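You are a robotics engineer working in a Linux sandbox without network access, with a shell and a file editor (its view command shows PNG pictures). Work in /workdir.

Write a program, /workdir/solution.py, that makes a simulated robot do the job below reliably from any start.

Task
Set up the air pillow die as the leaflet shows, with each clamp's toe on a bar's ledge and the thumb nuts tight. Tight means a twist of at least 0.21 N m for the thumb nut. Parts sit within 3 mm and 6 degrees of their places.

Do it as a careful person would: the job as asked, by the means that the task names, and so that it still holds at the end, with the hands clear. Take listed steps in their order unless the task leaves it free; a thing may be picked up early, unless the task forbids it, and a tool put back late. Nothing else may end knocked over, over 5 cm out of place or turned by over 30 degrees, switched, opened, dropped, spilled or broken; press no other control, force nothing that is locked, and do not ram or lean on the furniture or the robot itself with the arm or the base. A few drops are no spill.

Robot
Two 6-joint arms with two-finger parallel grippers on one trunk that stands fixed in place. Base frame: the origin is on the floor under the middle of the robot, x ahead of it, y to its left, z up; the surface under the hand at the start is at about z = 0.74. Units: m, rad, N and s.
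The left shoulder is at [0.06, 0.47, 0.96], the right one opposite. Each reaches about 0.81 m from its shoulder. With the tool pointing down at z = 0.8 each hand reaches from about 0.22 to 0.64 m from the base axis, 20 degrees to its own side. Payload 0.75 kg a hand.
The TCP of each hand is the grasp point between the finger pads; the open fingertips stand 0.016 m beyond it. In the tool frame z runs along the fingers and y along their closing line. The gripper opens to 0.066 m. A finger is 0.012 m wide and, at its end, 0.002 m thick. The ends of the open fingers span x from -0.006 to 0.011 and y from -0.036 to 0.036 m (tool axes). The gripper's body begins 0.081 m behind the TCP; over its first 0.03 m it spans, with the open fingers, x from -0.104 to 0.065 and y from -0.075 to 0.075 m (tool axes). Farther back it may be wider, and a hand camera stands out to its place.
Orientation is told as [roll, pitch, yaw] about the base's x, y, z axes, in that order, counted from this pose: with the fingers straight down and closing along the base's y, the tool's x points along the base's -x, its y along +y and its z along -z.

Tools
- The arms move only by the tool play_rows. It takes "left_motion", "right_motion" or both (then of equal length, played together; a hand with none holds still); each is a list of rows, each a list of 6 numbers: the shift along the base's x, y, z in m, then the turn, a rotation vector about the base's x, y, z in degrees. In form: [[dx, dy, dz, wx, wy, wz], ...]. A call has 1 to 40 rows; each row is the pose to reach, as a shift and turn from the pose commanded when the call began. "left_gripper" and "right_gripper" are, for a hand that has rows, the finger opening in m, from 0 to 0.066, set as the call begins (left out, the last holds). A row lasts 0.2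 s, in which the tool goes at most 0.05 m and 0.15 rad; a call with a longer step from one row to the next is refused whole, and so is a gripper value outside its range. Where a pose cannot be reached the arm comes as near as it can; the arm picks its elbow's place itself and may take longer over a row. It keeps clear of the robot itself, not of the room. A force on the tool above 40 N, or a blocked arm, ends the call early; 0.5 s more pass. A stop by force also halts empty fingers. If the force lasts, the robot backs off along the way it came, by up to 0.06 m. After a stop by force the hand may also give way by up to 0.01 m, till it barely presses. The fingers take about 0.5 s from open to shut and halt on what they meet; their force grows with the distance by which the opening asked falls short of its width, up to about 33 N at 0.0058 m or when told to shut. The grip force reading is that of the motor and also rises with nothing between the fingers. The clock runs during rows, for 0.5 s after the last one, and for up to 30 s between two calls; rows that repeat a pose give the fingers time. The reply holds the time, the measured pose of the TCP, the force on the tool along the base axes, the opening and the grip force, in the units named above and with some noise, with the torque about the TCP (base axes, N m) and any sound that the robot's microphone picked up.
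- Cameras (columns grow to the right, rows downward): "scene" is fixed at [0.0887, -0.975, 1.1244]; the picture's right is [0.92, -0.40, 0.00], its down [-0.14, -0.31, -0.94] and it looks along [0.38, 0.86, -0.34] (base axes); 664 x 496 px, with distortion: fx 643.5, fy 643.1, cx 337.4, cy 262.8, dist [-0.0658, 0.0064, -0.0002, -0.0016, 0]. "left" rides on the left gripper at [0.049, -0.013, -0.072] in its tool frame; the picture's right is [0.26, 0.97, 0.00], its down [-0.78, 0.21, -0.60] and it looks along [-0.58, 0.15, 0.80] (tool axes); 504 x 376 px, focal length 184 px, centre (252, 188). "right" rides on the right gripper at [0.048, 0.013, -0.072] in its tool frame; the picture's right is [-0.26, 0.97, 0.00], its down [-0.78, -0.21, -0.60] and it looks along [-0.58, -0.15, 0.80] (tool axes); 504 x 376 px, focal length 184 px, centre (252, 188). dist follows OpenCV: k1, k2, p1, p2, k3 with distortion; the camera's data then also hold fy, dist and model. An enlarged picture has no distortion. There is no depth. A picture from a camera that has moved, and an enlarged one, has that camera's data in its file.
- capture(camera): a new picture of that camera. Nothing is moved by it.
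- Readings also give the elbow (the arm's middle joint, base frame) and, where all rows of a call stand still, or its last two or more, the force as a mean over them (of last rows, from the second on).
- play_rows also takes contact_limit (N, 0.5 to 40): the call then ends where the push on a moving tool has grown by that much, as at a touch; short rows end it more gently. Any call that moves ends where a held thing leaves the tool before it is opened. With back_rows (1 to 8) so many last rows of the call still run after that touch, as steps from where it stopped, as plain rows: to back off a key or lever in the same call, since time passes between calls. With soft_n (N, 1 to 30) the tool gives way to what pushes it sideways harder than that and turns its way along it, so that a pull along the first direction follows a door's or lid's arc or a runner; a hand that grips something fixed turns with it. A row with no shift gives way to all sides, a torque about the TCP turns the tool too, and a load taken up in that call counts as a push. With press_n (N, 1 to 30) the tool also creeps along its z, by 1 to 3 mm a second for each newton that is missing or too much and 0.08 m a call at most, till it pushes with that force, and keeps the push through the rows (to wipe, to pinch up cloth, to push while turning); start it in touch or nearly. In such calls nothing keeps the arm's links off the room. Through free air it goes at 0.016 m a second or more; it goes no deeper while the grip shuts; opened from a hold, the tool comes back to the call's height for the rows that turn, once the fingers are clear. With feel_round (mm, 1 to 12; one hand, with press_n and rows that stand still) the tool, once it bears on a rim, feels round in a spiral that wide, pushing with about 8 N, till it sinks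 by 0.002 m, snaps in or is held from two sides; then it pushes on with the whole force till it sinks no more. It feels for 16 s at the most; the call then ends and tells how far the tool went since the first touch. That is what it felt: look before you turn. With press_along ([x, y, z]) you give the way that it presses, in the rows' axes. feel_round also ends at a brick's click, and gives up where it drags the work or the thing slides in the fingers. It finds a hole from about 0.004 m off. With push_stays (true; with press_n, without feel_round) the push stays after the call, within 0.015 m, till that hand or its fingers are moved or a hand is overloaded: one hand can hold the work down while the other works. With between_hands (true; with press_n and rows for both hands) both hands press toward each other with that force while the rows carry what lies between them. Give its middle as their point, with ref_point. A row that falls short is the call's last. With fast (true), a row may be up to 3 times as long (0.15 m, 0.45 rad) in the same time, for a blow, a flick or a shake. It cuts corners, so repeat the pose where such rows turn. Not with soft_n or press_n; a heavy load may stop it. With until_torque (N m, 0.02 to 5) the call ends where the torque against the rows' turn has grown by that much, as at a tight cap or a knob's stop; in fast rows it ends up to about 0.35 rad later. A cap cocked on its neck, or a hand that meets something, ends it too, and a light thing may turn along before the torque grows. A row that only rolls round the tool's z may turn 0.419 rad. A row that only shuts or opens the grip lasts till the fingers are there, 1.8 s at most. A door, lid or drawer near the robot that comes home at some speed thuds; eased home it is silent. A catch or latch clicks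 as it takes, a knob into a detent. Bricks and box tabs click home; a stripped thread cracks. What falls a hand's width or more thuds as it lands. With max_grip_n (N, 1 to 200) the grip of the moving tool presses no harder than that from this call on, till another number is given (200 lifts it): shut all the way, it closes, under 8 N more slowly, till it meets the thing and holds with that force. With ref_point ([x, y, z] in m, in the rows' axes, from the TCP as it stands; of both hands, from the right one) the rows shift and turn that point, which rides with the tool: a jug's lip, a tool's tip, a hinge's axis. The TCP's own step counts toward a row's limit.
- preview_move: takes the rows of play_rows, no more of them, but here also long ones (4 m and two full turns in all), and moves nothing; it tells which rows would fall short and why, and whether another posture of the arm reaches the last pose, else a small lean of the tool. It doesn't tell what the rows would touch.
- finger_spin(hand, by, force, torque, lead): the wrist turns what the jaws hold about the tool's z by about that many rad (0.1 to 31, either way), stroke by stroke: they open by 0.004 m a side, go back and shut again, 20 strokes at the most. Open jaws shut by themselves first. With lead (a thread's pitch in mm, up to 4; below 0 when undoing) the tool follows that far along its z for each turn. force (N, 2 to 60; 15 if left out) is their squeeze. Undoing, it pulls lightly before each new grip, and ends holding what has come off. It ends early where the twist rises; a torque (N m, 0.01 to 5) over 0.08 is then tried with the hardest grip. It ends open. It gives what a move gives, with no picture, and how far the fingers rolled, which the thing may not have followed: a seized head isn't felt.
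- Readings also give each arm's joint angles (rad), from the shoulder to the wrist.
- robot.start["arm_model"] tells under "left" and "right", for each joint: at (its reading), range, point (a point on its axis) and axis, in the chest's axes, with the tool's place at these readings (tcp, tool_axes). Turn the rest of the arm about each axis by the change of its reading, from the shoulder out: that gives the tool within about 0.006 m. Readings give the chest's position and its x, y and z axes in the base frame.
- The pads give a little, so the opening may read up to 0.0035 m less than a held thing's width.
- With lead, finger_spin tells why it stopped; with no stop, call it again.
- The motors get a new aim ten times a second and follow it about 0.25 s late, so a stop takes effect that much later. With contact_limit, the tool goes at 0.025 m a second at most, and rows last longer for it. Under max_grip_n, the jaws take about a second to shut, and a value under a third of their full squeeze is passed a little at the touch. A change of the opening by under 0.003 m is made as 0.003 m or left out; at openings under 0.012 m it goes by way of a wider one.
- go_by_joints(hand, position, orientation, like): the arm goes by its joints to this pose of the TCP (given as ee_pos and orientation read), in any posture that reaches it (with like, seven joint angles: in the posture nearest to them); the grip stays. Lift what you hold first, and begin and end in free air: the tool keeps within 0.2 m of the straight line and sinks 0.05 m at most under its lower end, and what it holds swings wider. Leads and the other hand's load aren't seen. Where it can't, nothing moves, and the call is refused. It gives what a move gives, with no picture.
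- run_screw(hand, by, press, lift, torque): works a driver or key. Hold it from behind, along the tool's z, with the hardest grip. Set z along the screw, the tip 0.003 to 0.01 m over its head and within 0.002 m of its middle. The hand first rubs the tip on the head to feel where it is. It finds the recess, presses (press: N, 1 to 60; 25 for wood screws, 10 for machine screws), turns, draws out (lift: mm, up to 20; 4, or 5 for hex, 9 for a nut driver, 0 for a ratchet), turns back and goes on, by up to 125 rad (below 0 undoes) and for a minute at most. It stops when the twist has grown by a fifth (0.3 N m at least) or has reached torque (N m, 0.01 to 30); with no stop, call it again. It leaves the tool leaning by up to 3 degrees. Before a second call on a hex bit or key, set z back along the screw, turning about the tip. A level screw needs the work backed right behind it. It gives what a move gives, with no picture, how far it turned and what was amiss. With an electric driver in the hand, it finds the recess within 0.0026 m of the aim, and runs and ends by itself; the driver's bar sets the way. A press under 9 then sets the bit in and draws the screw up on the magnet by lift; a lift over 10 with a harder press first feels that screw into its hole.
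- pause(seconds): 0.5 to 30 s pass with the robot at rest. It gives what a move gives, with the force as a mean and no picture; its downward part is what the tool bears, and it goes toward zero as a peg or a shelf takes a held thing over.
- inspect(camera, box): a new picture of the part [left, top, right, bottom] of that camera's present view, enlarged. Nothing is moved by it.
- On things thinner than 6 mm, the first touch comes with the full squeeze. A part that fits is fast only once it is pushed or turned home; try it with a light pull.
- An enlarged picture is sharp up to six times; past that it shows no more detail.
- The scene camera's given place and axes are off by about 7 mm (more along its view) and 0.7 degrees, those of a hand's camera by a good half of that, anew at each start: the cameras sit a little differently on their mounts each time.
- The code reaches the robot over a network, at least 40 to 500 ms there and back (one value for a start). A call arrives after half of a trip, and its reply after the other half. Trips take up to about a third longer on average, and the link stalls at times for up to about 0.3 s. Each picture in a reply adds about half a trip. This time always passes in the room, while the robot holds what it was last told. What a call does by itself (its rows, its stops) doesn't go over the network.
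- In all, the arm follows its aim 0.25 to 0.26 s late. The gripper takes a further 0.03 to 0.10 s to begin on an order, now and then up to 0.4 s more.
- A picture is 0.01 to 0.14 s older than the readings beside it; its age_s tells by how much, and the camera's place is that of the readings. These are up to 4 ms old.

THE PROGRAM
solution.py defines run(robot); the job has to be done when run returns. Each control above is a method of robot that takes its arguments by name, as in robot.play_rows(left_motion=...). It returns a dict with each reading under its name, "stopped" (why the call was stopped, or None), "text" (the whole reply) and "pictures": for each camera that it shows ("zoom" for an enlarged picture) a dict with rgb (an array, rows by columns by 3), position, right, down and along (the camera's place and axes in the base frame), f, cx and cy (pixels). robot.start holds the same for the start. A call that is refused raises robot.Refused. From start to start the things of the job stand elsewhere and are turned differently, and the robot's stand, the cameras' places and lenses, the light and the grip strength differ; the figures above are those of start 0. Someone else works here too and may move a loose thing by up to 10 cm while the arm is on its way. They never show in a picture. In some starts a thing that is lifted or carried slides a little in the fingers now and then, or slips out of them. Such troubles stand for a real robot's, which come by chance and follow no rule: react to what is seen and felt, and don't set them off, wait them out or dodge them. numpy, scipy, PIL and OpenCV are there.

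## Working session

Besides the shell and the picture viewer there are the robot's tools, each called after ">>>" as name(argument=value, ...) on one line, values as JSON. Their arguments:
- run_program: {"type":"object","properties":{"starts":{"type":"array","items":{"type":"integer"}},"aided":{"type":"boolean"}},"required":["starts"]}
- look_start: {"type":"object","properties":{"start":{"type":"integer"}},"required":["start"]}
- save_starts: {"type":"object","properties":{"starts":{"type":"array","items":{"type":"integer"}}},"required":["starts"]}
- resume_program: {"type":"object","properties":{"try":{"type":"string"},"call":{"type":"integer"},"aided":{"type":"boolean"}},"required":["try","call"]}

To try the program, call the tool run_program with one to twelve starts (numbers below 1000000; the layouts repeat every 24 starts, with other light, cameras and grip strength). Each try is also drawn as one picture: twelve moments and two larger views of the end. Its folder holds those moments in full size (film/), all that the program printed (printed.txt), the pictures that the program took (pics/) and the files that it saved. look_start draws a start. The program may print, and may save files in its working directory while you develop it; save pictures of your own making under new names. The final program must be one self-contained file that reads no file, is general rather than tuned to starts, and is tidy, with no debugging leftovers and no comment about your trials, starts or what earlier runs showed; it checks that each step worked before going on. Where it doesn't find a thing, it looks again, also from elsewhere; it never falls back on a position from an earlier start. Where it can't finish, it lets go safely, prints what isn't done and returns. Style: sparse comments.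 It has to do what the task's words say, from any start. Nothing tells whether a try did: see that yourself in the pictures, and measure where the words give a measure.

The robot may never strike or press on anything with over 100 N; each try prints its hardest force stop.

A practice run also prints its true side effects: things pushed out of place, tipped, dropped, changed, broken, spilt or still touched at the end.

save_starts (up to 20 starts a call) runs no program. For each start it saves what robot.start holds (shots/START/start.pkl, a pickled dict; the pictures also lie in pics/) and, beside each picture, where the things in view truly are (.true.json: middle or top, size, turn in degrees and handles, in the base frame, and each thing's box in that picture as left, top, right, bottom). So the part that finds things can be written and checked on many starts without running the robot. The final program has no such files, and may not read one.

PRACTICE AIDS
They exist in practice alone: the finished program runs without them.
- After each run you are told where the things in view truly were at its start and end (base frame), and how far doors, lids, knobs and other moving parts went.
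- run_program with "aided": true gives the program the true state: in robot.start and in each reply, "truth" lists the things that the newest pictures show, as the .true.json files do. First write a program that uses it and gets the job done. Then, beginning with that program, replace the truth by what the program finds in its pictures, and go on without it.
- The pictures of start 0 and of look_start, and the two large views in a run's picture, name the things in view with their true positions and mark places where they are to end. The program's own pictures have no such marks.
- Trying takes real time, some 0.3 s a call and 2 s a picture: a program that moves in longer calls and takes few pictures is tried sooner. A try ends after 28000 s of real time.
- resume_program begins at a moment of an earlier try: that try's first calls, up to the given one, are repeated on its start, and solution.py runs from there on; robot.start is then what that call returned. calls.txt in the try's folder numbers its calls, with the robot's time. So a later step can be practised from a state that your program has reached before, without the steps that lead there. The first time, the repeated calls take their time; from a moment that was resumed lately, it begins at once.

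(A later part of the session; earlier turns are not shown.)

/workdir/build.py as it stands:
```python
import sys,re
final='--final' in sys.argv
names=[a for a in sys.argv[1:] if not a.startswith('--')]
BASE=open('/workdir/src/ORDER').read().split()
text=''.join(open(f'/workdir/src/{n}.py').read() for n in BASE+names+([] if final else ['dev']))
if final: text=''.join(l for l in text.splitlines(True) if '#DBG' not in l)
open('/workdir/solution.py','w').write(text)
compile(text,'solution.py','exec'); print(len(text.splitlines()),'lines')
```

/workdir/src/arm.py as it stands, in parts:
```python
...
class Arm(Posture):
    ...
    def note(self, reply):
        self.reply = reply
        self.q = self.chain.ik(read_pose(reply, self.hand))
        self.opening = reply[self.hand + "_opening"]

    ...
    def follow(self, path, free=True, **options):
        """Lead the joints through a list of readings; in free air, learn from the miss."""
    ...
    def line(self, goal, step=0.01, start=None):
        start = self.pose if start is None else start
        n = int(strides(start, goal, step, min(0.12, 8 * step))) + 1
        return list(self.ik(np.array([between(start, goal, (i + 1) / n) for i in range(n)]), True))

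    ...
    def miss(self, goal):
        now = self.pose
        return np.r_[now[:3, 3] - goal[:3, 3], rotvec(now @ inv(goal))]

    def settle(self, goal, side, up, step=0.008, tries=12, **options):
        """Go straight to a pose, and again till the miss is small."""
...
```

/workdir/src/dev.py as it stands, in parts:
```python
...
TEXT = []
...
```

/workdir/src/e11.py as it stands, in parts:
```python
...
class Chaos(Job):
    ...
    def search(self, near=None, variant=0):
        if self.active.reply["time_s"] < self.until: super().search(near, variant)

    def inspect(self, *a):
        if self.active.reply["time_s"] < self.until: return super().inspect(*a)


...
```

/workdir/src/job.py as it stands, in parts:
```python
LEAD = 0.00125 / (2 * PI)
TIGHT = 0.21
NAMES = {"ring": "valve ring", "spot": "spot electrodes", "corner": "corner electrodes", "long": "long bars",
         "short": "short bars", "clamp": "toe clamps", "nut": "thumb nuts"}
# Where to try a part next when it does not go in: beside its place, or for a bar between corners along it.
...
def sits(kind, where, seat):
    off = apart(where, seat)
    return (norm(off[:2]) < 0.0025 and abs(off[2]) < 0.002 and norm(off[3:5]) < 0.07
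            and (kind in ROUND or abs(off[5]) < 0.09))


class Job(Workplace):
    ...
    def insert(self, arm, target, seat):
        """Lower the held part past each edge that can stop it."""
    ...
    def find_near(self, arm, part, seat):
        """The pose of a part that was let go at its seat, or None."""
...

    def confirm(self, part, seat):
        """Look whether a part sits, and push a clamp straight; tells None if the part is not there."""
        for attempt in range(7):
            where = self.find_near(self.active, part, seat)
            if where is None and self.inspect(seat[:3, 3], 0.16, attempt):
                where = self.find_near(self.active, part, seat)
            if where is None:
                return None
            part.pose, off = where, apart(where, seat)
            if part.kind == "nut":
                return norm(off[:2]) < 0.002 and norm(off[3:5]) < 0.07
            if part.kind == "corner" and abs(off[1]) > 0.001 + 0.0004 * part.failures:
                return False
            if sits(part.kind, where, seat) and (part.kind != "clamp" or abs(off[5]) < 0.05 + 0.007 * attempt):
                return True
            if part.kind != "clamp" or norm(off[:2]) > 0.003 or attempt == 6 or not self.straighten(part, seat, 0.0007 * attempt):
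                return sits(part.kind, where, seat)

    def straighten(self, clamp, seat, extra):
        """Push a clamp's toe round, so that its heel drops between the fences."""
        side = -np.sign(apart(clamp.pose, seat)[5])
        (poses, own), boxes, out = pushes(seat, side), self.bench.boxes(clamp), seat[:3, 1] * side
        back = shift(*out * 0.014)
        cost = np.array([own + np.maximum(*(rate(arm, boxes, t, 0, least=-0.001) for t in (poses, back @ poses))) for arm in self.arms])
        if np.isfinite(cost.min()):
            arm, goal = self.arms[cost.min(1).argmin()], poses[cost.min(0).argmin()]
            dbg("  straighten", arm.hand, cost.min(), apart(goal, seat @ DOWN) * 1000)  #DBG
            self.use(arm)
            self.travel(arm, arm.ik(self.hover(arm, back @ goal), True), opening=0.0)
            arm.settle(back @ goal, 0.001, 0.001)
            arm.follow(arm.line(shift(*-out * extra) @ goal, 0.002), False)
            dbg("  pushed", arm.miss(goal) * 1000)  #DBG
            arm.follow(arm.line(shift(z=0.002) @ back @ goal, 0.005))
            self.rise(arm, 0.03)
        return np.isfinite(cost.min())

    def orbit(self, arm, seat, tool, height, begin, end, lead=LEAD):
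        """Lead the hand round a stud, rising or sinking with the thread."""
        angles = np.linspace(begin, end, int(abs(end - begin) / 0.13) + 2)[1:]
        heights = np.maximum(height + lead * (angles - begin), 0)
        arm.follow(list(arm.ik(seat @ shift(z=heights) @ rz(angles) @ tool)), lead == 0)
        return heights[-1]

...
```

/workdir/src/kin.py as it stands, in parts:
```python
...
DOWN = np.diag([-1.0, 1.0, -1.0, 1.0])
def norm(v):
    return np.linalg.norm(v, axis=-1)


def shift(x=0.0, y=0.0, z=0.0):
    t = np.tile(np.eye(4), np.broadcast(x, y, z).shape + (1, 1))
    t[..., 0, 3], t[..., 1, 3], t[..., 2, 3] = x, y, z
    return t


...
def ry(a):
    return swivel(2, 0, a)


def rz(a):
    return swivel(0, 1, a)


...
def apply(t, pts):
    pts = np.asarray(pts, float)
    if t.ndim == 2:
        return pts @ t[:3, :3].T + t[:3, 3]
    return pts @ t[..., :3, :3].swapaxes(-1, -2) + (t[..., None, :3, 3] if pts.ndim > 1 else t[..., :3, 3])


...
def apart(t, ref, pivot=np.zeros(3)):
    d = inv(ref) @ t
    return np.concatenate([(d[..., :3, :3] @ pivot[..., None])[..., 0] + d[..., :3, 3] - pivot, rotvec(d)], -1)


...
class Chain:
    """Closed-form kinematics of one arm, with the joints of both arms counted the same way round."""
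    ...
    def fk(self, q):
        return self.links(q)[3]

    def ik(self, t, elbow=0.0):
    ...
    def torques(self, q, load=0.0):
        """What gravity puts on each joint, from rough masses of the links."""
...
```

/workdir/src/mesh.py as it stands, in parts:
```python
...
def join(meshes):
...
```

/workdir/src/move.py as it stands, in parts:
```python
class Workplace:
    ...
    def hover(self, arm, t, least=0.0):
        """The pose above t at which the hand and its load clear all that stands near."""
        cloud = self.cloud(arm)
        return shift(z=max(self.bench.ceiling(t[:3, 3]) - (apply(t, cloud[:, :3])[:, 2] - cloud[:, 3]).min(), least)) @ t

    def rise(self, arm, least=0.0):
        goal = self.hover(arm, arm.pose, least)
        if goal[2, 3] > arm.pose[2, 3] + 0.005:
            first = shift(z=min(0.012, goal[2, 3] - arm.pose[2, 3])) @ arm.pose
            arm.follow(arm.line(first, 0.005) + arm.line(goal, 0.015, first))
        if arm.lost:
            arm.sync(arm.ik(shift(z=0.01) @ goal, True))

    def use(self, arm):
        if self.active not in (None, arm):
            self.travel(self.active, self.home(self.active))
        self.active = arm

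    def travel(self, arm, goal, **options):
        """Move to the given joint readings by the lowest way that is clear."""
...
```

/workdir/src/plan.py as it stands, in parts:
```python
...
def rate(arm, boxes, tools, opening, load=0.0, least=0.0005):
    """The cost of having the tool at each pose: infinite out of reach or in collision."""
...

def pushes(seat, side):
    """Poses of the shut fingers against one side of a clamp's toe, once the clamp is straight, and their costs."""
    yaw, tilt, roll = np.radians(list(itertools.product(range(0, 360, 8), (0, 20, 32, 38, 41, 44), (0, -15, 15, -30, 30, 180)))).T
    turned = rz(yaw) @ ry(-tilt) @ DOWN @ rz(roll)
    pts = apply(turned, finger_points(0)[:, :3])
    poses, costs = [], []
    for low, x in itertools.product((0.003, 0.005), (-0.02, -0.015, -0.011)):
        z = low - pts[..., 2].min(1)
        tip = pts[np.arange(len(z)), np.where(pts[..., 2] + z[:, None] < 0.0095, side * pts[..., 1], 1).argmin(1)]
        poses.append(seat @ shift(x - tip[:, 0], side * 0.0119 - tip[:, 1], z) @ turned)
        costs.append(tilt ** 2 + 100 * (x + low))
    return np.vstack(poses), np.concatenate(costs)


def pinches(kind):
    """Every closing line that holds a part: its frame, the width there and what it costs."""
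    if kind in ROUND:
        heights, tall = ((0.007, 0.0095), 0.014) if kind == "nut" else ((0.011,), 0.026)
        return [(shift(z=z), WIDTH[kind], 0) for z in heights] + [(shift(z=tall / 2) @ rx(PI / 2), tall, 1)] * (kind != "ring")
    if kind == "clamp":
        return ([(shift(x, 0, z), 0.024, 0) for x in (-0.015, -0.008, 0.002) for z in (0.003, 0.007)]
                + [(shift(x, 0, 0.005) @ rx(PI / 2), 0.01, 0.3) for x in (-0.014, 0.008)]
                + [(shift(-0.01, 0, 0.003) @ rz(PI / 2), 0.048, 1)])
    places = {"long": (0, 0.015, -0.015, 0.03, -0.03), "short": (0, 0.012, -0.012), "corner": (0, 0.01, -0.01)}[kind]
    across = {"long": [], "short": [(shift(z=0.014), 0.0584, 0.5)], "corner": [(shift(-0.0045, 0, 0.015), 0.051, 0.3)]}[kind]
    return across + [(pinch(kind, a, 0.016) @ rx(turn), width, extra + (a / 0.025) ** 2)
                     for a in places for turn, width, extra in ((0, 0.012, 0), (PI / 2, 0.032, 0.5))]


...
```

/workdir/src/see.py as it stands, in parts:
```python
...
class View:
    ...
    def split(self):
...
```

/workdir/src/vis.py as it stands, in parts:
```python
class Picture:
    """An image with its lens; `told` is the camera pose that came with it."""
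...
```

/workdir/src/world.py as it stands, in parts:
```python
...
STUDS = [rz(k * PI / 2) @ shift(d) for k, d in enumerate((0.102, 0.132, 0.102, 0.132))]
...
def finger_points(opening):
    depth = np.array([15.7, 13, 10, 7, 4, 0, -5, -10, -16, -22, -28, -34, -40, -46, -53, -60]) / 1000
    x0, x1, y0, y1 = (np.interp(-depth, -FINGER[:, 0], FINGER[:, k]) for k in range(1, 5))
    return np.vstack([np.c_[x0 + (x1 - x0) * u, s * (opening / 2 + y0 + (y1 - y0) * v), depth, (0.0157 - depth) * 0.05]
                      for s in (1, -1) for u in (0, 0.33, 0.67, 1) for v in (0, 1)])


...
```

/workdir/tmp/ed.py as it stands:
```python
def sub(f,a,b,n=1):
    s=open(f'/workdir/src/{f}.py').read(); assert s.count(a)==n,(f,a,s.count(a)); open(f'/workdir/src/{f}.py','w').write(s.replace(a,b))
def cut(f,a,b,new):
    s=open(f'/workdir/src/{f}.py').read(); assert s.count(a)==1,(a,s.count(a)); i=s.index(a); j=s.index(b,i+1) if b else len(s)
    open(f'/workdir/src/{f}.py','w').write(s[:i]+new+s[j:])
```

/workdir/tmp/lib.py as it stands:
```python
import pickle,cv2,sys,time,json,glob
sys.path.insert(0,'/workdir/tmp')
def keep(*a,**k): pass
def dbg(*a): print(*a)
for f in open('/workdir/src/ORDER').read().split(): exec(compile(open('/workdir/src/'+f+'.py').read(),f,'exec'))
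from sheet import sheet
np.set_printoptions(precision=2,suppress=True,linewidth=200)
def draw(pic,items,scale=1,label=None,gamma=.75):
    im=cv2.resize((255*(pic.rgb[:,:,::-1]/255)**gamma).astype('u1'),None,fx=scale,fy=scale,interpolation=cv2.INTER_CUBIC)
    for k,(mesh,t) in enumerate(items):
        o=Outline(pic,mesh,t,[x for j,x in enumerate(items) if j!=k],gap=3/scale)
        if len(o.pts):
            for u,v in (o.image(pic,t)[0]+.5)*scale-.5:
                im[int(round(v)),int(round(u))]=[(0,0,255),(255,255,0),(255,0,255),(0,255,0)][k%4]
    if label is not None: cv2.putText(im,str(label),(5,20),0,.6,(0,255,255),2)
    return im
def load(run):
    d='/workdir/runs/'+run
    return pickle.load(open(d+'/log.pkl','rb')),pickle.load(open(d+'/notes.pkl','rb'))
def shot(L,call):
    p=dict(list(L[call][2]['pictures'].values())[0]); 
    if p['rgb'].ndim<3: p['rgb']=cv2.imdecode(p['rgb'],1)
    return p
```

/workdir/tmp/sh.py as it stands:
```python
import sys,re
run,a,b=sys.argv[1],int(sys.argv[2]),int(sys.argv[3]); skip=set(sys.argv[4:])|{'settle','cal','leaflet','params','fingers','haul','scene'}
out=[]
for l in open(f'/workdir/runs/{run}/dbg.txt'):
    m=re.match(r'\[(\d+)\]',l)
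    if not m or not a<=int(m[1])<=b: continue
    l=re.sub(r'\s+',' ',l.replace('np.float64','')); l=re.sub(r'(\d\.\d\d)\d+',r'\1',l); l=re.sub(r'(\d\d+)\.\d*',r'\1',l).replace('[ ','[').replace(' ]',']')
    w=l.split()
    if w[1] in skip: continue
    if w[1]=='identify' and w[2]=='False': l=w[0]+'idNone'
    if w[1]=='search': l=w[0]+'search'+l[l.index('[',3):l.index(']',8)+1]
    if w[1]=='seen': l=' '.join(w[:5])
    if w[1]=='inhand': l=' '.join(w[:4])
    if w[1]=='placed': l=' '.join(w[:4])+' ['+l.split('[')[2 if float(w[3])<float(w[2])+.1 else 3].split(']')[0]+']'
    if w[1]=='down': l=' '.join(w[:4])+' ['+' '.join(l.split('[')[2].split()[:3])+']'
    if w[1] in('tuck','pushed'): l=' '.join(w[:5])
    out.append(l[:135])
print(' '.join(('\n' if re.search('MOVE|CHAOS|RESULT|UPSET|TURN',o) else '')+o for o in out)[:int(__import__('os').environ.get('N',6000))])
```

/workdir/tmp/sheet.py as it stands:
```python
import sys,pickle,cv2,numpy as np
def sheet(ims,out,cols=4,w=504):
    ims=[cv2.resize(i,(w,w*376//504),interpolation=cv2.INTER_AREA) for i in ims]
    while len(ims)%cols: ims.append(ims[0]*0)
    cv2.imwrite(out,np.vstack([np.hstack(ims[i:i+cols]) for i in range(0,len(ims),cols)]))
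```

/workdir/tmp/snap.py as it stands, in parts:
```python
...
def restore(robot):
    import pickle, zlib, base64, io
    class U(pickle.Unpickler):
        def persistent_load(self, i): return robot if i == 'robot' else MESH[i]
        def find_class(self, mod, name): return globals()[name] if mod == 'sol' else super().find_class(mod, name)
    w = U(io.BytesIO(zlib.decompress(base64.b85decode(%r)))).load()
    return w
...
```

```bash
cd /workdir; N=9000 python tmp/sh.py 027_start118 330 1256 seen closed
```

```text
[330] placed 0.77 0.77 [-0.32 0.75 0.39 -0. -3.79 37] 
[330] MOVE long ('left', False, (13), 31, 0.01, 42) [163 407 -0.4] [60 0. -6.] 577  [334]idNone [377] inhand 0.76 0.76 [377] PUT False 8.43 (array([-175, 160, -16]), array([0., 0., 1.]))  [396] inhand 0.81 0.81 
[400] MOVE long ('right', True, (6.7), 43, 0.01, 0) [-172 160 0.] [60 0. -6.] 738  [417] inhand 0.68 0.68 [417] PUT True 4.56 [0.51 0. 0.98 0. -157 0.]  [420] inhand 0.69 0.7 [420] gap 0.55 0.47  [430] down 0 31 [-1.63 1.56 21] [431] inhand 0.26 0.82 [476] inhand 0.73 0.73 [476] PUT False 8.16 (array([-46, -240, -16]), array([0., 0., 1.]))  [518] inhand 0.73 0.73 [527] placed 0.89 0.89 [-0.12 -0.44 -0.37 -0.91 -2.58 0.] [532] placed 0.81 0.83 [-0.5 -0.16 -0.34 -4.78 -3.54 -0.] [535]idNone [538]idNone [539] placed 0.87 0.87 [0.45 0.57 0.66 0.95 -4.63 14] [544] placed 0.86 0.86 [-0.32 0.34 0.58 -0.93 -2.18 -1.41] 
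[544] MOVE long ('right', True, (7.6), 43, 0.01, 0) [-43 -240 0.] [60 0. -6.] 1070  [553] inhand 0.68 0.69 [553] PUT True 4.4 [0.51 0. 0.98 0. -157 0.]  [556] inhand 0.69 0.69 [556] gap 0.34 1.58  [560] down 0 31 [0.35 0.19 17] [561] inhand 0.78 0.78 [571] down 0 6.0 [0.33 3.7 2.15] [572] down 0 6.0 [0.28 3.2 -0.05] [576] tuck [0.28 1. 0.22 [581] placed 0.72 0.71 [-0.13 -0.2 0.3 -9.23 -2.35 -4.91] 
[581] MOVE long None None [-60 0. -6.] 1127  [585] identify ('long', True) [-125 328 -0.11] [0. 0. 1.] 78 1.65  [585]search[-16 193 0.1] [594] sized long True [-124 328 0.16] [0. -0. 1.] 0 0.8 [(197, 1, [0.0, -0.0, 1.0]), (178, 0, [0.0, -0.0, 1.0]), (46, 0, [-0.4, -0.0, - 
[594] MOVE long ('left', False, (2.5), 0, 0.01, 0) [-124 328 0.16] [-60 0. -6.] 1152  [597]idNone [605] inhand 0.86 0.87 [605] PUT False 2.38 (array([-169, 80, -16]), array([0., 0., 1.]))  [608] inhand 0.86 0.86 
[612] MOVE long ('right', True, (0.8), 18, 0.01, 0) [-172 80 0.] [-60 0. -6.] 1184  [623] inhand 0.78 0.78 [623] PUT True 0.35 [0. 0. 0. 0. 0. 0.]  [626] inhand 0.79 0.79 [626] gap 0.21 1.26  [635] down 0 32 [-2.54 -0.97 15] [636] inhand 0.75 0.75 [642] down 0 6.0 [0.32 -1.54 0.39] [647] placed 0.8 0.81 [-0.24 -0.52 0.41 1.68 2.99 0.57] 
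[647] MOVE short ('left', True, (1.2), 18, 0.01, 0) [-19 269 -0.34] [0. 90 -6.] 1238  [658] inhand 0.74 0.75 [658] PUT True 0.78 [0. -0. 0. 0. 0. 0.]  [661] inhand 0.67 0.67 [661] gap 0.51 0.41  [667] down 0 32 [3.05 -2.37 31] [668] down 0 32 [2.22 -3.25 28] [671] inhand 0.69 0.69 [673] inhand 0.68 0.67 [673] PUT False 2.48 (array([-85, 221, -16]), array([0., 0., 1.]))  [677] inhand 0.76 0.76 [686] placed 0.9 0.9 [0.14 -0.53 -0.04 3.09 -0. 0.01] [691] placed 0.82 0.77 [0.47 -0.72 0.29 -3.66 -0.81 20] [696] placed 0.9 0.91 [-0.03 0.13 0.61 1.94 -3.62 8.34] [699]idNone [702] placed 0.96 0.95 [0.77 0.86 0.19 -0.63 -1.37 -4.83] [707] placed 0.86 0.91 [0.03 2.68 0.57 3.2 -1.7 1.34] 
[707] MOVE long ('right', True, (1.8), 18, 0.01, 0) [-63 -2.64 10] [-60 0. -6.] 1323  [724] inhand 0.71 0.73 [724] PUT True 0.31 [0. 0. 0. 0. 0. 0.]  [727] inhand 0.71 0.73 [727] gap 0.57 1.26  [730] down 0 32 [-0.18 0.08 19] [731] inhand 0.6 0.64 [734] down 0 6.0 [-0.32 -0.73 1.09] [739] placed 0.84 0.86 [-0.53 0.61 0.22 1.62 -0.45 -1.54] 
[739] MOVE short ('left', True, (1.3), 18, 0.01, 0) [-15 480 0.91] [0. 90 -6.] 1374  [749] inhand 0.91 0.91 [749] PUT True 0.85 [0. -0. 0. 0. 0. 0.]  [752] inhand 0.81 0.79 [752] gap 1.36 0.9  [758] down 0 32 [3.48 -2.36 31] [759] down 0 32 [2.36 -2.82 28] [760] inhand 0.8 0.8 [762] inhand 0.82 0.81 [762] PUT False 2.49 (array([-169, 286, -16]), array([0., 0., 1.]))  [765] inhand 0.86 0.86 [774] placed 0.9 0.9 [-0.2 -0.26 0.25 4.62 1.42 0.01] [779] placed 0.79 0.8 [0.31 0.51 0.46 -0.86 -1. 22] [784] placed 0.89 0.9 [0.01 -0.2 0.78 1.49 -4.27 7.58] [787]idNone [790] placed 0.96 0.96 [0.6 0.86 -0.04 1.58 -0.18 -2.8] [793] plate? 0.81 245 [-0.04 -0.09 -2.77 0.9 1.58 -1.21]  [796] placed 0.95 0.96 [0. 0.46 0.21 0.61 -5.15 -0.56] 
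[796] MOVE short ('left', True, (2.1), 25, 0.01, 0) [-86 224 0.] [0. 90 -6.] 1472  [808] inhand 0.69 0.69 [808] PUT True 0.51 [0. -0. 0. 0. 0. 0.]  [811] inhand 0.64 0.62 [811] gap 0.35 0.7  [814] down 0 32 [1.22 -2.02 31] [815] down 0 32 [2.98 -4.34 31] [818] inhand 0.66 0.66 [823] down 1 32 [3.45 -2.07 30] [824] down 1 32 [1.25 -1.94 27] [825] inhand 0.71 0.72 [827] inhand 0.68 0.68 [827] PUT False 2.49 (array([-42, 237, -16]), array([0., 0., 1.]))  [830] inhand 0.74 0.73 [840]idNone [841] placed 0.89 0.89 [-0.28 -0.56 -0.32 3.6 0.97 -0.] [843] plate? 0.61 272 [1.55 -0.31 3.11 -3.11 4.06 1.13]  [846] placed 0.82 0.79 [0.36 -0.79 0.34 -3.49 -1.95 21] [851] placed 0.87 0.88 [0.13 -0.2 0.54 1.16 -3.41 8.43] [853] plate? 0.86 308 [0.11 -0.51 -1.91 3.06 0.97 -0.12]  [854]idNone [857]idNone [858] placed 0.95 0.95 [1.03 0.5 0.19 -0.4 -1.94 -1.99] [863] placed 0.96 0.96 [-0.21 0.53 0.18 2.6 -4.15 -1.25] 
[863] MOVE short ('left', True, (2.2), 25, 0.01, 0) [-172 288 0.] [0. 90 -6.] 1569  [873] inhand 0.71 0.73 [873] PUT True 0.52 [0. -0. 0. 0. 0. 0.]  [876] inhand 0.65 0.63 [876] gap 1.32 0.78  [881] down 0 32 [1.81 -1.58 31] [882] down 0 32 [2.42 -3.09 30] [885] inhand 0.68 0.67 [891] down 1 32 [-0.2 -1.74 28] [892] down 1 32 [-0.71 -2.95 27] [893] inhand 0.64 0.73 [895] inhand 0.66 0.66 [895] PUT False 2.49 (array([-128, 205, -16]), array([0., 0., 1.]))  [898] inhand 0.69 0.68 [904] plate? 0.8 269 [-0.09 -0.53 2. -0.09 1.61 -0.55]  [907] placed 0.89 0.89 [0.2 -0.6 0.22 2.65 -2.38 -0.] [912] placed 0.82 0.81 [0.33 -0.24 0.23 -5.4 -1.09 24] [917] placed 0.87 0.87 [0.21 -0.18 0.56 1.76 -3.21 7.81] [922] placed 0.95 0.95 [1.57 0.35 0.08 0.31 -2.58 -2.66] [925]idNone [928]idNone [929] placed 0.97 0.96 [-0.02 0.23 -0.09 2.67 -4.37 -0.51] 
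[929] MOVE short ('left', True, (3.1), 25, 0.01, 0) [-43 240 0.] [0. 90 -6.] 1659  [940] inhand 0.7 0.69 [940] PUT True 0.5 [0. -0. 0. 0. 0. 0.]  [943] inhand 0.65 0.63 [943] gap 0.87 0.85  [947] down 0 32 [1.37 -2.69 28] [948] down 0 32 [0.48 -2.37 26] [949] inhand 0.65 0.71 [951] inhand 0.69 0.68 [951] PUT False 2.49 (array([-42, 253, -16]), array([0., 0., 1.]))  [954] inhand 0.72 0.72 [963] placed 0.89 0.89 [0.01 -0.71 0.27 1.86 -0.79 0.01] [968] placed 0.92 0.94 [0.08 1.22 0.87 1.71 -1.16 111] [973] placed 0.71 0.79 [0.88 1.51 0.24 -3.25 -26 -5.55] [976]idNone [977]idNone [980]idNone [981]idNone [982] placed 0.92 0.95 [-0.35 0.45 0.29 2.54 -3.78 -0.38] 
[982] MOVE corner ('left', True, (2.4), 31, 0.01, 0) [50 81 10] [51 81 -6.] 1734  [994] inhand 0.71 0.7 [994] PUT True 0.44 [0. 0. 0. 0. 0. 0.]  [997] inhand 0.72 0.72 [1003] down 0 6.0 [0.45 -0.47 0.24] [1003] along -0.71  [1004] along 0.34  [1009] placed 0.75 0.76 [0.43 0.01 0.31 -0.43 -1.2 -3.69] 
[1009] MOVE corner ('right', True, (1.8), 25, 0.01, 0) [-50 81 10] [-51 81 -6.] 1776  [1024] inhand 0.76 0.74 [1024] PUT True 0.56 [0. 0. 0. 0. 0. 0.]  [1027] inhand 0.72 0.72 [1030] down 0 6.0 [1.3 -0.23 1.58] [1030] along -0.87  [1031] along -0.97  [1032] along -0.63  [1033] along -0.83  [1034] along -0.38  [1039] placed 0.69 0.7 [-0.02 -0. -0.03 -2.33 3.7 -10] 
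[1039] MOVE short ('left', True, (3.1), 25, 0.01, 0) [-129 208 0.] [0. 90 -6.] 1824  [1050] inhand 0.7 0.7 [1050] PUT True 0.49 [0. -0. 0. 0. 0. 0.]  [1053] inhand 0.65 0.66 [1053] gap 1.11 0.64  [1057] down 0 32 [-0.08 2. 16] [1058] inhand 0.69 0.68 [1065] down 0 6.0 [0.43 -0.38 0.32] [1070] placed 0.77 0.73 [-0.13 -0.42 0.16 -0.55 -4.51 -0.54] 
[1070] MOVE short ('left', False, (5.2), 10, 0.01, 0) [-43 256 0.] [0. -90 -6.] 1872  [1088] inhand 0.77 0.77 [1088] PUT False 2.0 (array([-175, 48, -16]), array([0., 0., 1.]))  [1091] inhand 0.75 0.75 
[1095] MOVE short ('right', True, (3.6), 10, 0.01, 0) [-172 48 0.] [0. -90 -6.] 1915  [1106] inhand 0.69 0.68 [1106] PUT True 0.3 [0. 0. 0. 0. 0. 0.]  [1109] inhand 0.68 0.69 [1109] gap -0.46 0.79  [1115] down 0 32 [1.51 -0.28 26] [1116] down 0 32 [2.43 0.19 25] [1117] inhand 0.54 0.66 [1119] inhand 0.67 0.68 [1119] PUT False 1.9 (array([-45, -222, -16]), array([0., 0., 1.]))  [1122] inhand 0.71 0.71 [1132] placed 0.85 0.85 [-0.54 -0.41 -0.5 -1.29 -1.32 -0.] [1137] placed 0.81 0.8 [0.46 0.14 0.64 0.15 -2.17 3.32] [1140]idNone [1143]idNone [1144] placed 0.88 0.88 [0.08 0.13 0.13 -2.47 -4.15 -4.81] [1149] placed 0.87 0.88 [-0.14 1.77 0.2 4.68 -3.7 -1.28] 
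[1149] MOVE corner ('right', True, (0.6), 0, 0.01, 0) [-50 -81 10] [-51 -81 -6.] 1995  [1160] inhand 0.71 0.73 [1160] PUT True 0.32 [0. -0. 0. 0. 0. 0.]  [1163] inhand 0.73 0.73 [1172] down 0 6.0 [11 0.84 19] [1175] inhand 0.21 0.7 [1177] inhand 0.68 0.68 [1177] PUT False 1.7 (array([-172, -191, -16]), array([0., 0., 1.]))  [1180] inhand 0.8 0.8 [1190] placed 0.83 0.85 [-0.36 -0.15 -0.56 2.11 -2.35 -0.] [1193]idNone [1194]idNone [1197]idNone [1198]idNone [1199] placed 0.65 0.76 [0.46 -2.27 9.92 63 13 -4.97] 
[1199] MOVE corner ('right', True, (1.4), 0, 0.01, 0) [-172 -192 0.] [-51 -81 -6.] 2067  [1210] inhand 0.64 0.63 [1210] PUT True 0.32 [0. -0. 0. 0. 0. 0.]  [1213] inhand 0.74 0.74 [1217] down 0 6.0 [-0.41 -0.2 -0.36] [1217] along -0.11  [1222] placed 0.77 0.77 [0.27 0.05 0.12 -0.1 -0.85 -2.57] 
[
```

```bash
cd /workdir; cat > tmp/over.py <<'EOF'
exec(open('/workdir/tmp/lib.py').read())
rows=[]
for d in sorted(glob.glob('/workdir/runs/027_*')):
    L,N=load(d.split('/')[-1]); st=L[0][2]
    ch={h:Chain(st['arm_model'][h],np.array(st['chest position'])) for h in('left','right')}
    prev={}
    for n in N:
        if n['tag']!='follow': continue
        c=ch[n['hand']]; g,q,b=(c.fk(n[k])[:3,3] for k in('goal','q','before'))
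        tq=c.torques(n['goal'],n['load'])[1]
        if n['free'] and b[2]-g[2]>0.002 and norm(g[:2]-b[:2])<.012:
            p=prev.get(n['hand'])
            rows.append((tq,(b[2]-g[2])*1000,(q[2]-g[2])*1000,norm(q[:2]-g[:2])*1000,p[1] if p and n['call']-p[0]<2 else np.nan))
            prev[n['hand']]=(n['call'],(q[2]-g[2])*1000)
r=np.array(rows)
for lo,hi in((0,7),(7,9),(9,10.5),(10.5,14)):
  for a,b in((2,6),(6,15),(15,100)):
    m=(r[:,0]>=lo)&(r[:,0]<hi)&(r[:,1]>=a)&(r[:,1]<b)
    if m.sum()>5: 
        k=m&np.isfinite(r[:,4])
        print(lo,hi,a,b,m.sum(),np.percentile(r[m,2],[1,5,25,50,75,95]),np.percentile(r[m,3],[50,90]),k.sum(),np.corrcoef(r[k,2],r[k,4])[0,1] if k.sum()>5 else '')
EOF
python tmp/over.py; python - <<'EOF'
import glob,re
for d in sorted(glob.glob('/workdir/runs/02[57]_*')):
    kind=None; c={}
    for l in open(d+'/dbg.txt'):
        m=re.search(r'MOVE (\w+)',l)
        if m: kind=m[1]
        if 'PUT True' in l: c[kind]=c.get(kind,0)+1
    print(d[-12:],list(c.values()))
EOF
```

```text
0 7 6 15 73 [-2.41 -1.48 -0.74 -0.13  0.46  1.01] [0.79 2.15] 0 
0 7 15 100 87 [-2.33 -1.46 -0.64  0.06  0.79  1.64] [1.17 2.33] 0 
7 9 2 6 73 [-3.05 -2.23 -0.78 -0.17  0.53  2.03] [1.   2.08] 8 0.3657667096682943
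7 9 6 15 132 [-2.32 -1.74 -0.91 -0.08  0.41  1.42] [1.1  1.77] 0 
7 9 15 100 244 [-3.58 -2.31 -0.99 -0.25  0.45  1.41] [1.16 2.38] 0 
9 10.5 2 6 411 [-6.25 -4.15 -1.28  0.14  1.61  3.5 ] [1.1 2.1] 134 -0.0023070989786713046
9 10.5 6 15 210 [-5.63 -3.23 -1.12 -0.04  1.26  5.53] [1.11 2.35] 17 0.918263509284972
9 10.5 15 100 333 [-4.42 -3.41 -1.51 -0.32  0.72  3.06] [1.21 2.51] 7 0.17340024984512067
10.5 14 2 6 160 [-4.61 -3.91 -0.51  2.95  3.51  4.2 ] [1.4  2.02] 96 -0.009028603621567736
10.5 14 6 15 91 [-5.09 -4.24 -3.31 -2.14 -0.95  0.72] [1.35 3.07] 1 
10.5 14 15 100 118 [-4.41 -3.92 -2.87 -1.41  0.23  4.03] [1.28 2.36] 2 
/025_start26 [1, 2, 4, 3]
/025_start27 [1, 2, 4, 2, 3, 6, 4]
/025_start28 [1, 2, 4, 2, 2, 4, 4]
/025_start29 [1, 2, 4, 2, 2, 4, 4]
/025_start30 [1, 2, 4, 2, 2, 4, 4]
/025_start33 [1, 2, 4, 2, 2, 4, 1]
/025_start37 [1, 2, 10, 5]
/025_start38 [1, 2, 4]
/025_start41 [2, 2, 4, 3, 2, 4]
/025_start43 [1, 2, 4, 2, 2, 6, 5]
/025_start46 [1, 2, 4, 2, 2, 4, 4]
/025_start48 [1, 2, 5, 2]
027_start100 [1, 2, 6, 2, 5, 4, 4]
027_start101 [1, 2, 4, 3, 2, 4, 7]
027_start102 [2, 2, 4, 2, 3, 4, 5]
027_start105 [1, 2, 6, 4, 3, 4]
027_start107 [1, 2, 4, 2, 2, 4, 2]
027_start108 [1, 2, 5, 2, 3, 4, 4]
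027_start109 [1, 2, 4, 2, 3, 17]
027_start111 [1, 2, 4, 3, 2, 4, 5]
027_start113 [1, 2, 8, 12]
027_start116 [1, 2, 5, 2, 3, 2]
027_start118 [1, 2, 8, 4, 8, 4, 5]
027_start122 [1, 2, 4, 2, 2, 11]
```

```bash
cd /workdir; python - <<'EOF'
exec(open('/workdir/tmp/lib.py').read())
L,N=load('027_start118')
cs=[c for c in range(1374,1500) if isinstance(L[c][2],dict) and L[c][2].get('pictures')]
print(cs)
sel=[1378,1383,1386,1396,1398,1400,1406,1415,1460,1462,1464,1471]
sheet([draw(Picture(shot(L,c if c in cs else max(x for x in cs if x<c))),[],1,c) for c in sel],'tmp/a.png',cols=4,w=504)
EOF
```

```text
[1375, 1377, 1378, 1383, 1385, 1386, 1396, 1398, 1400, 1403, 1406, 1408, 1410, 1412, 1415, 1417, 1420, 1421, 1422, 1424, 1427, 1428, 1431, 1432, 1434, 1436, 1439, 1442, 1443, 1445, 1447, 1450, 1453, 1456, 1458, 1460, 1462, 1464, 1467, 1468, 1470, 1471, 1473, 1474, 1476, 1479, 1482, 1483, 1485, 1487, 1488, 1490, 1493, 1495, 1498]
```

View /workdir/tmp/a.png

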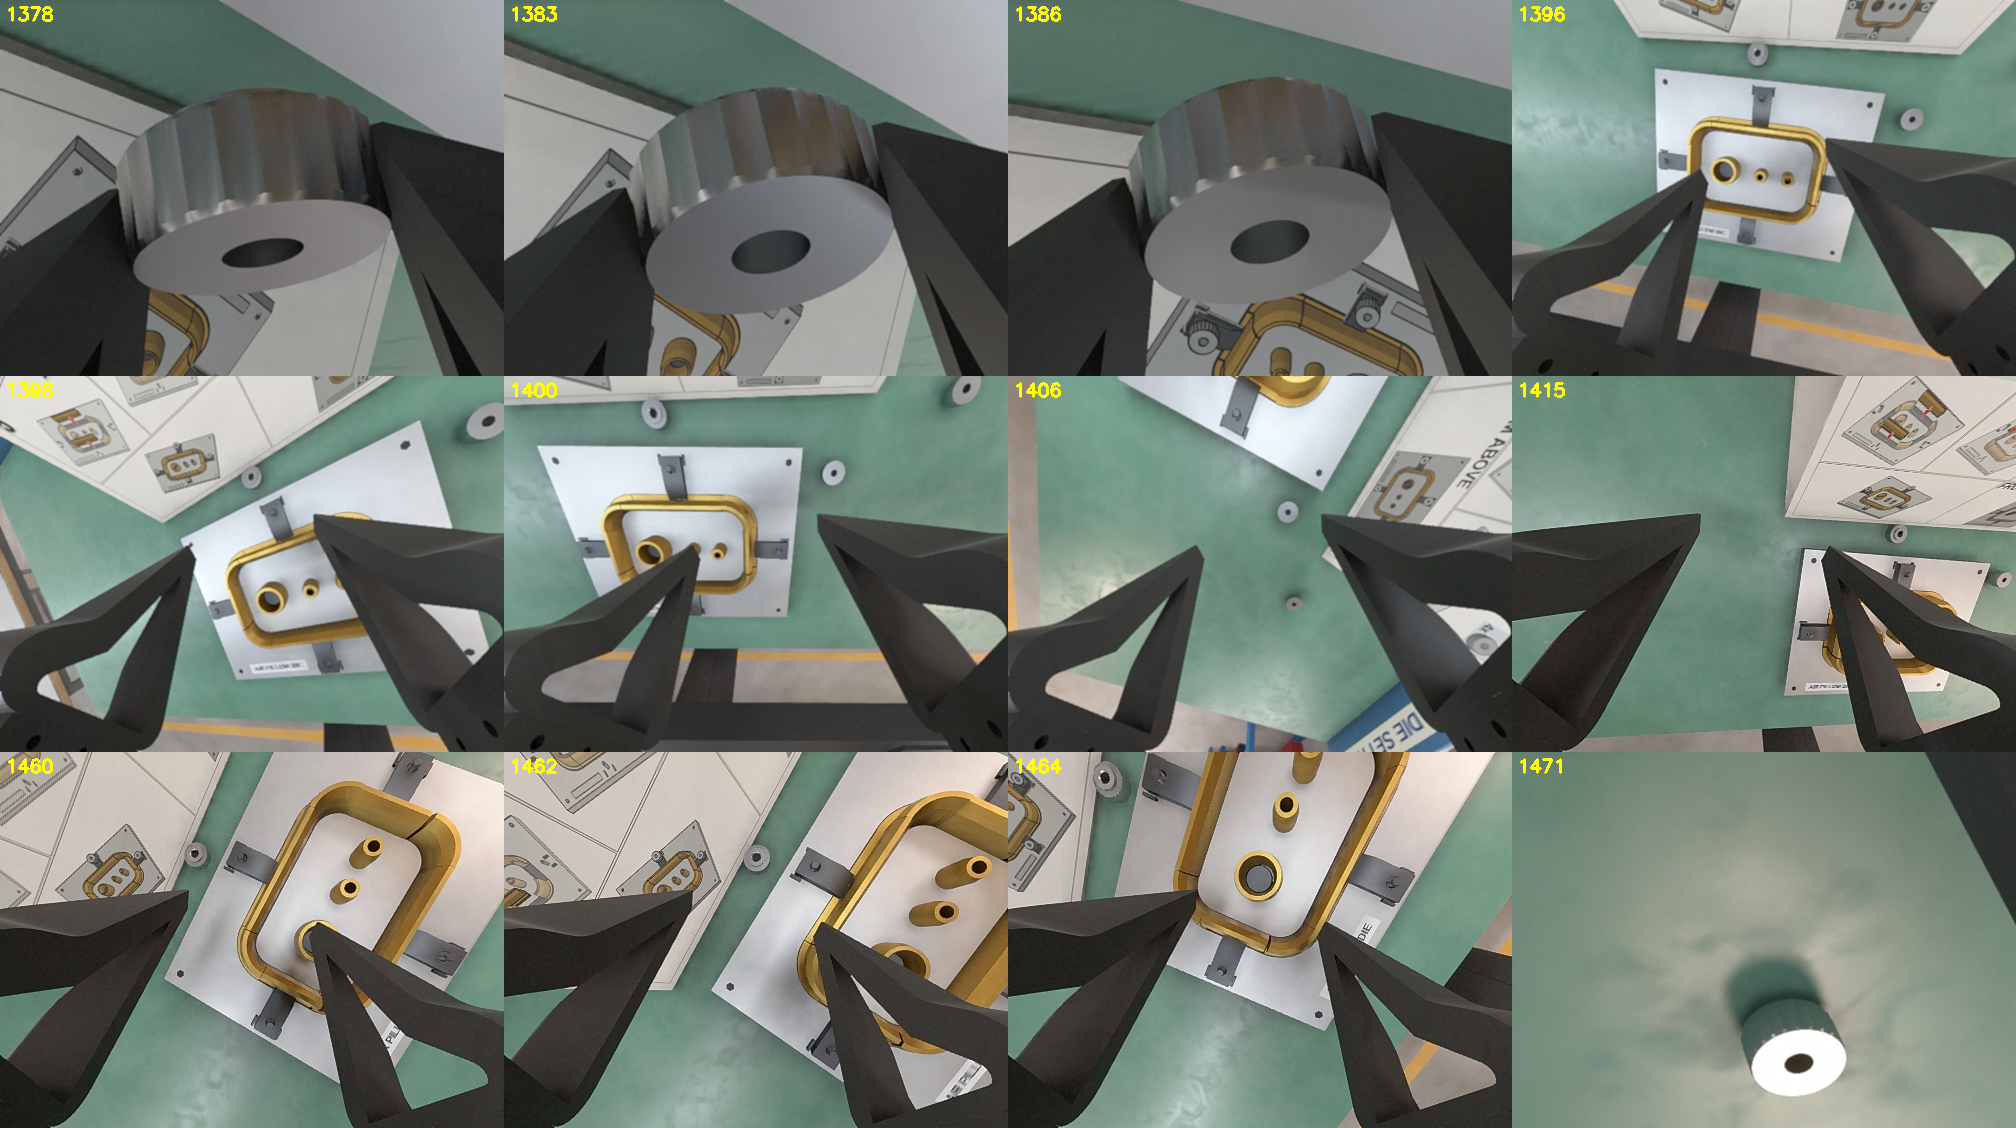

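```bash
cd /workdir; cat src/e10.py; cat tmp/fake.py; grep -n "" runs/027_start116/calls.txt | sed -n '588,594p' | cut -c1-150
```

```text
def state(arm):
    r = arm.reply; h = arm.hand
    w, e, wr, tool = arm.chain.links(arm.q); f = np.array(r[h + '_force']); T = np.array(r[h + '_wrist_torque'])
    ts = [l[:3, 1] @ (np.cross(tool[:3, 3] - l[:3, 3], f) + T) for l in (w, e)]
    return np.r_[arm.q * 1000, ts, arm.pose[:3, 3] * 1000, r['time_s']]


def run(robot):
    w = restore(robot); arm = w.arms[0]; arm.note(robot.start); arm.held = None; arm.load = 0
    arm.jaws(.05); w.rise(arm, .06); q0 = arm.q.copy(); q0[2] = .62
    arm.sync(q0)
    a0 = arm.aim.copy(); sh = np.array([0, .001, 0, 0, 0, 0])
    def trial(tag, fn, n=12):
        S = []; arm.sync(q0)
        for k in range(n):
            fn((-1) ** k); S.append(state(arm))
        S = np.array(S); e = S[:, 2] - a0[2] * 1000 + S[:, 7] / .227
        dbg(tag, 'elbow aim sd %.1f' % e.std(), np.round(e - e.mean()), 'wrist', np.round(S[:, 4] - S[:, 4].mean()), 'dt', np.diff(S[:, -1]).mean())
    def joints(aim):
        t = arm.chain.fk(aim)
        arm.note(robot.go_by_joints(hand=arm.hand, position=t[:3, 3].tolist(), like=np.insert(aim * arm.chain.sign, 2, 0).tolist(),
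            orientation=Rotation.from_matrix((t @ DOWN)[:3, :3]).as_euler("xyz").tolist())); arm.aim = aim
    for a in (.1, 1, 4, 12):
        trial('1row %s' % a, lambda s: arm.send([a0 + s * a * sh]))
    trial('12 + still', lambda s: arm.send([a0 + s * 12 * sh] * 3))
    trial('12 ramp', lambda s: arm.send([a0 + s * x * sh for x in np.linspace(-12, 12, 9)[1:]]))
    trial('12 + zero call', lambda s: (arm.send([a0 + s * 12 * sh]), arm.send([arm.aim])))
    trial('12 joints', lambda s: joints(a0 + s * 12 * sh))
    trial('12 fast', lambda s: arm.send([a0 + s * 12 * sh], fast=True))
    trial('12 contact', lambda s: arm.send([a0 + s * 12 * sh], contact_limit=39))
    trial('roll', lambda s: arm.send([a0 + s * np.array([0, 0, 0, 0, 0, .1])]))
    trial('waist', lambda s: arm.send([a0 + s * np.array([.012, 0, 0, 0, 0, 0])]))
"""Replay a run's log against the current solution.py (as long as calls agree)."""
import sys,pickle,cv2,numpy as np,importlib.util
class Stop(BaseException): pass
class Replay:
    class Refused(Exception): pass
    def __init__(self,run,upto=10**9,strict=False):
        self.L=pickle.load(open(f'/workdir/runs/{run}/log.pkl','rb')); self.start=self.L[0][2]; self.i=0; self.upto=upto; self.strict=strict
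    def __getattr__(self,name):
        def call(**k):
            self.i+=1
            if self.i>=len(self.L) or self.i>self.upto: raise Stop('end')
            n,kk,r=self.L[self.i]
            if n!=name: raise Stop(f'diverged at {self.i}: {name} vs {n}')
            if isinstance(r,str): raise self.Refused(r)
            r=dict(r)
            if r.get('pictures'): r['pictures']={c:{**p,'rgb':cv2.imdecode(p['rgb'],1)} for c,p in r['pictures'].items()}
            return r
        return call
def replay(run,path=None,upto=10**9,hook=None):
    spec=importlib.util.spec_from_file_location('sol',path or f'/workdir/runs/{run}/solution.py'); m=importlib.util.module_from_spec(spec); spec.loader.exec_module(m)
    if hook: hook(m)
    try: m.run(Replay(run,upto))
    except Stop as e:
        print('stopped:',e); tb=e.__traceback__; fr=[]
        while tb: fr.append(tb.tb_frame); tb=tb.tb_next
        m.FRAMES={f.f_code.co_name:f.f_locals for f in fr}
    return m
if __name__=='__main__': replay(sys.argv[1],sys.argv[2] if len(sys.argv)>2 else None)
588:588 786.0 s capture
589:589 786.3 s inspect
590:590 788.9 s play_rows
591:591 791.3 s play_rows
592:592 792.5 s play_rows
593:593 794.9 s play_rows
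594:594 796.4 s play_rows
```

```bash
cd /workdir; cat > tmp/p2.py <<'EOF'
import sys; sys.path.insert(0,'/workdir/tmp')
from ed import *
cut('plan','def pushes(','def pinches(','''def pushes(seat, side, places, lows, top):
    """Poses of the shut fingers against one side of a straight clamp, touching it below `top`, and their costs."""
    yaw, tilt, roll = np.radians(list(itertools.product(
        range(0, 360, 8), (0, 20, 32, 38, 41, 44, 47), (0, -15, 15, -30, 30, 180)))).T
    turned = rz(yaw) @ ry(-tilt) @ DOWN @ rz(roll)
    pts = apply(turned, finger_points(0)[:, :3])
    poses, costs = [], []
    for low, x in itertools.product(lows, places):
        z = low - pts[..., 2].min(1)
        tip = pts[np.arange(len(z)), np.where(pts[..., 2] + z[:, None] < top, side * pts[..., 1], 1).argmin(1)]
        poses.append(seat @ shift(x - tip[:, 0], side * 0.0119 - tip[:, 1], z) @ turned)
        costs.append(tilt ** 2 + 100 * (low - abs(x)))
    return np.vstack(poses), np.concatenate(costs)


''')
cut('job','    def confirm(self','    def orbit(','''    def confirm(self, part, seat):
        """Look whether a part sits, and push a clamp straight; tells None if the part is not there."""
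        sides = []
        for attempt in range(12):
            where = self.find_near(self.active, part, seat)
            if where is None and self.inspect(seat[:3, 3], 0.16, attempt):
                where = self.find_near(self.active, part, seat)
            if where is None:
                return None
            part.pose, off = where, apart(where, seat)
            if part.kind == "nut":
                return norm(off[:2]) < 0.002 and norm(off[3:5]) < 0.07
            if part.kind == "corner" and abs(off[1]) > 0.001 + 0.0004 * part.failures:
                return False
            if part.kind != "clamp" or norm(off[:2]) > 0.003 or attempt == 11:
                return sits(part.kind, where, seat)
            if sits("clamp", where, seat) and abs(off[5]) < 0.05 + 0.005 * attempt:
                return True
            side = np.sign(off[3] if abs(off[3]) > 0.07 else off[5])
            if not self.straighten(part, seat, side, 0.0015 * sides.count(side)):
                return sits("clamp", where, seat)
            sides.append(side)

    def straighten(self, clamp, seat, side, extra):
        """Push a clamp whose heel stands out to one side, by the heel if that is in reach, else by the toe."""
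        boxes, lift = self.bench.boxes(clamp), np.clip(2 * apart(clamp.pose, seat)[2], 0, 0.004)
        for side, *where in ((side, (0.008, 0.011), (0.0055, 0.004 + lift), 0.0095 + lift),
                             (-side, (-0.02, -0.015, -0.011), (0.003, 0.005), 0.0085)):
            (poses, own), out = pushes(seat, side, *where), seat[:3, 1] * side
            back = shift(*out * 0.014)
            cost = own + [np.maximum(*(rate(arm, boxes, t, 0, least=-0.001) for t in (poses, back @ poses))) for arm in self.arms]
            if np.isfinite(cost.min()) and NOHEEL * where[0][0] <= 0:
                arm, goal = self.arms[cost.min(1).argmin()], poses[cost.min(0).argmin()]
                dbg("  straighten", arm.hand, where[0][0] > 0, side, extra * 1000, cost.min(), apart(goal, seat @ DOWN) * 1000)  #DBG
                self.use(arm)
                self.travel(arm, arm.ik(self.hover(arm, back @ goal), True), opening=0.0)
                arm.settle(back @ goal, 0.001, 0.001)
                f0 = np.array(arm.reply[arm.hand + "_force"])  #DBG
                for _ in range(2):
                    arm.follow(arm.line(shift(*-out * (0.001 + extra)) @ goal, 0.002), False)
                    dbg("  pushed", arm.miss(goal)[:3] * 1000, f0, arm.reply[arm.hand + "_force"])  #DBG
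                arm.follow(arm.line(shift(z=0.002) @ back @ goal, 0.005))
                self.rise(arm, 0.03)
                return True
        return False

''')
sub('job','TIGHT = 0.21\n','TIGHT = 0.21\nNOHEEL = 0\n')
EOF
python tmp/p2.py
cat > src/e12.py <<'EOF'


def run(robot):
    job = restore(robot)
    for arm in job.arms: arm.note(robot.start)
    clamp = [p for p in job.bench.parts if p.kind == "clamp" and p.seat is not None][-1]
    print(job.confirm(clamp, STUDS[0]))
    print("\n".join(t[:150] for t in TEXT if "settle" not in t))
EOF
time python tmp/snap.py 027_start116 587; python build.py job state e12
```

```text
state at 587 [('clamp', False), ('nut', False), ('clamp', False), ('nut', False), ('clamp', False), ('nut', False), ('nut', False), ('ring', True), ('spot', True), ('spot', True), ('corner', True), ('corner', True), ('corner', True), ('long', True), ('long', True), ('corner', True), ('short', True), ('short', True), ('clamp', True)] right
2250 lines
real	0m46.922s
user	0m54.005s
sys	0m0.704s
```

>>> resume_program(try="027_start116", call=587)

```text
start 116: the program ran to its end; ended at 848 s after 42 calls; force stops 1, the hardest at 53 N; side effects: none; picture: runs/028_start116/film.png
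truly, at the start (base frame, m): corner electrode middle [0.594, 0.243, 0.756], turned -81.0 degrees; corner electrode middle [0.443, 0.173, 0.756], turned -162.0 degrees; corner electrode middle [0.416, 0.422, 0.756], turned -109.0 degrees; corner electrode middle [0.619, 0.443, 0.756], turned -171.0 degrees; long bar electrode middle [0.445, 0.294, 0.756], turned -114.0 degrees; toe clamp middle [0.658, -0.276, 0.745], turned -44.0 degrees; short bar electrode middle [0.681, 0.164, 0.756], turned 67.0 degrees; toe clamp middle [0.561, -0.264, 0.745], turned -166.0 degrees; long bar electrode middle [0.377, 0.269, 0.756], turned 92.0 degrees; toe clamp middle [0.646, -0.205, 0.745], turned -153.0 degrees; short bar electrode middle [0.553, 0.312, 0.756], turned 57.0 degrees; toe clamp middle [0.551, -0.471, 0.745], turned -82.0 degrees; valve ring electrode middle [0.501, -0.216, 0.753], turned 153.0 degrees; spot electrode middle [0.34, -0.209, 0.753], turned 92.0 degrees; spot electrode middle [0.353, -0.076, 0.753], turned -169.0 degrees; thumb nut middle [0.6, -0.352, 0.747], turned 54.0 degrees
truly, at the end (base frame, m): corner electrode middle [0.469, -0.082, 0.766], turned 180.0 degrees; corner electrode middle [0.571, -0.082, 0.766], turned -90.0 degrees; corner electrode middle [0.572, 0.081, 0.766], turned 0.0 degrees; corner electrode middle [0.469, 0.081, 0.766], turned 90.0 degrees; long bar electrode middle [0.583, 0.001, 0.766], turned -90.0 degrees; toe clamp middle [0.611, -0.001, 0.761], turned -90.0 degrees; short bar electrode middle [0.521, -0.093, 0.766], turned -180.0 degrees; toe clamp middle [0.561, -0.264, 0.745], turned -166.0 degrees; long bar electrode middle [0.458, -0.001, 0.766], turned 90.0 degrees; toe clamp middle [0.646, -0.205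, 0.745], turned -153.0 degrees; short bar electrode middle [0.521, 0.092, 0.766], turned 0.0 degrees; toe clamp middle [0.551, -0.471, 0.745], turned -82.0 degrees; valve ring electrode middle [0.52, 0.04, 0.769], turned -135.0 degrees; spot electrode middle [0.52, -0.05, 0.769], turned 152.0 degrees; spot electrode middle [0.52, -0.012, 0.769], turned -138.0 degrees; thumb nut middle [0.6, -0.352, 0.747], turned 54.0 degrees
True
[3]   placed 0.14 0.79 138 [ 3.14 -0.37  0.54 -8.93 -5.55 -4.81] [  0.25   0.39   2.83  99.29 -21.26 418.72] 0.8
[3]   straighten left True 1.0 0.0 1.43 [  -5.29   21.68  -24.55  518.27 -640.    296.29]
[8]   pushed [ 2.25  2.19 -2.24] [ 1.7 -1.3 -0.5] [10.1, -7.8, -4.2]
[9]   pushed [3.94 1.48 3.2 ] [ 1.7 -1.3 -0.5] [-3.2, 2.2, 0.5]
[14]   placed 0.08 0.68 177 [  1.5   -0.76   0.3   -6.71   4.61 -45.98] [ -0.19  -0.57   3.2   39.85 -83.32 332.38] 0.86
[14]   straighten left True 1.0 1.5 1.43 [  -5.29   21.68  -24.55  518.27 -640.    296.29]
[25]   pushed [ 2.09  0.66 -2.5 ] [ 3.4 -2.7 -1.6] [12.4, -8.3, -3.9]
[26]   pushed [ 1.43 -0.46  0.45] [ 3.4 -2.7 -1.6] [-4.7, 3.1, 0.6]
[31]   placed 0.63 0.66 165 [-0.52 -1.34 -1.02 -1.85 12.29 95.91] [-0.23 -1.6  -1.32 -8.4   9.8  98.65] 0.99
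[31]   straighten left True 1.0 3.0 2.14 [  -7.86   21.33  -22.05  518.27 -640.    296.29]
[36]   pushed [ 3.36 -1.07  1.08] [ 5.1 -3.9 -1.8] [5.5, -3.0, -2.0]
[37]   pushed [ 2.1  -0.83 -0.43] [ 5.1 -3.9 -1.8] [-6.8, 5.0, -0.2]
[42]   placed 0.72 0.73 185 [ 0.03 -1.32 -0.73 -8.07  5.56  6.54] [  0.23  -1.49  -0.92 -11.74   4.99   7.7 ] 0.99
calls 43 real 41 cpu 4
```

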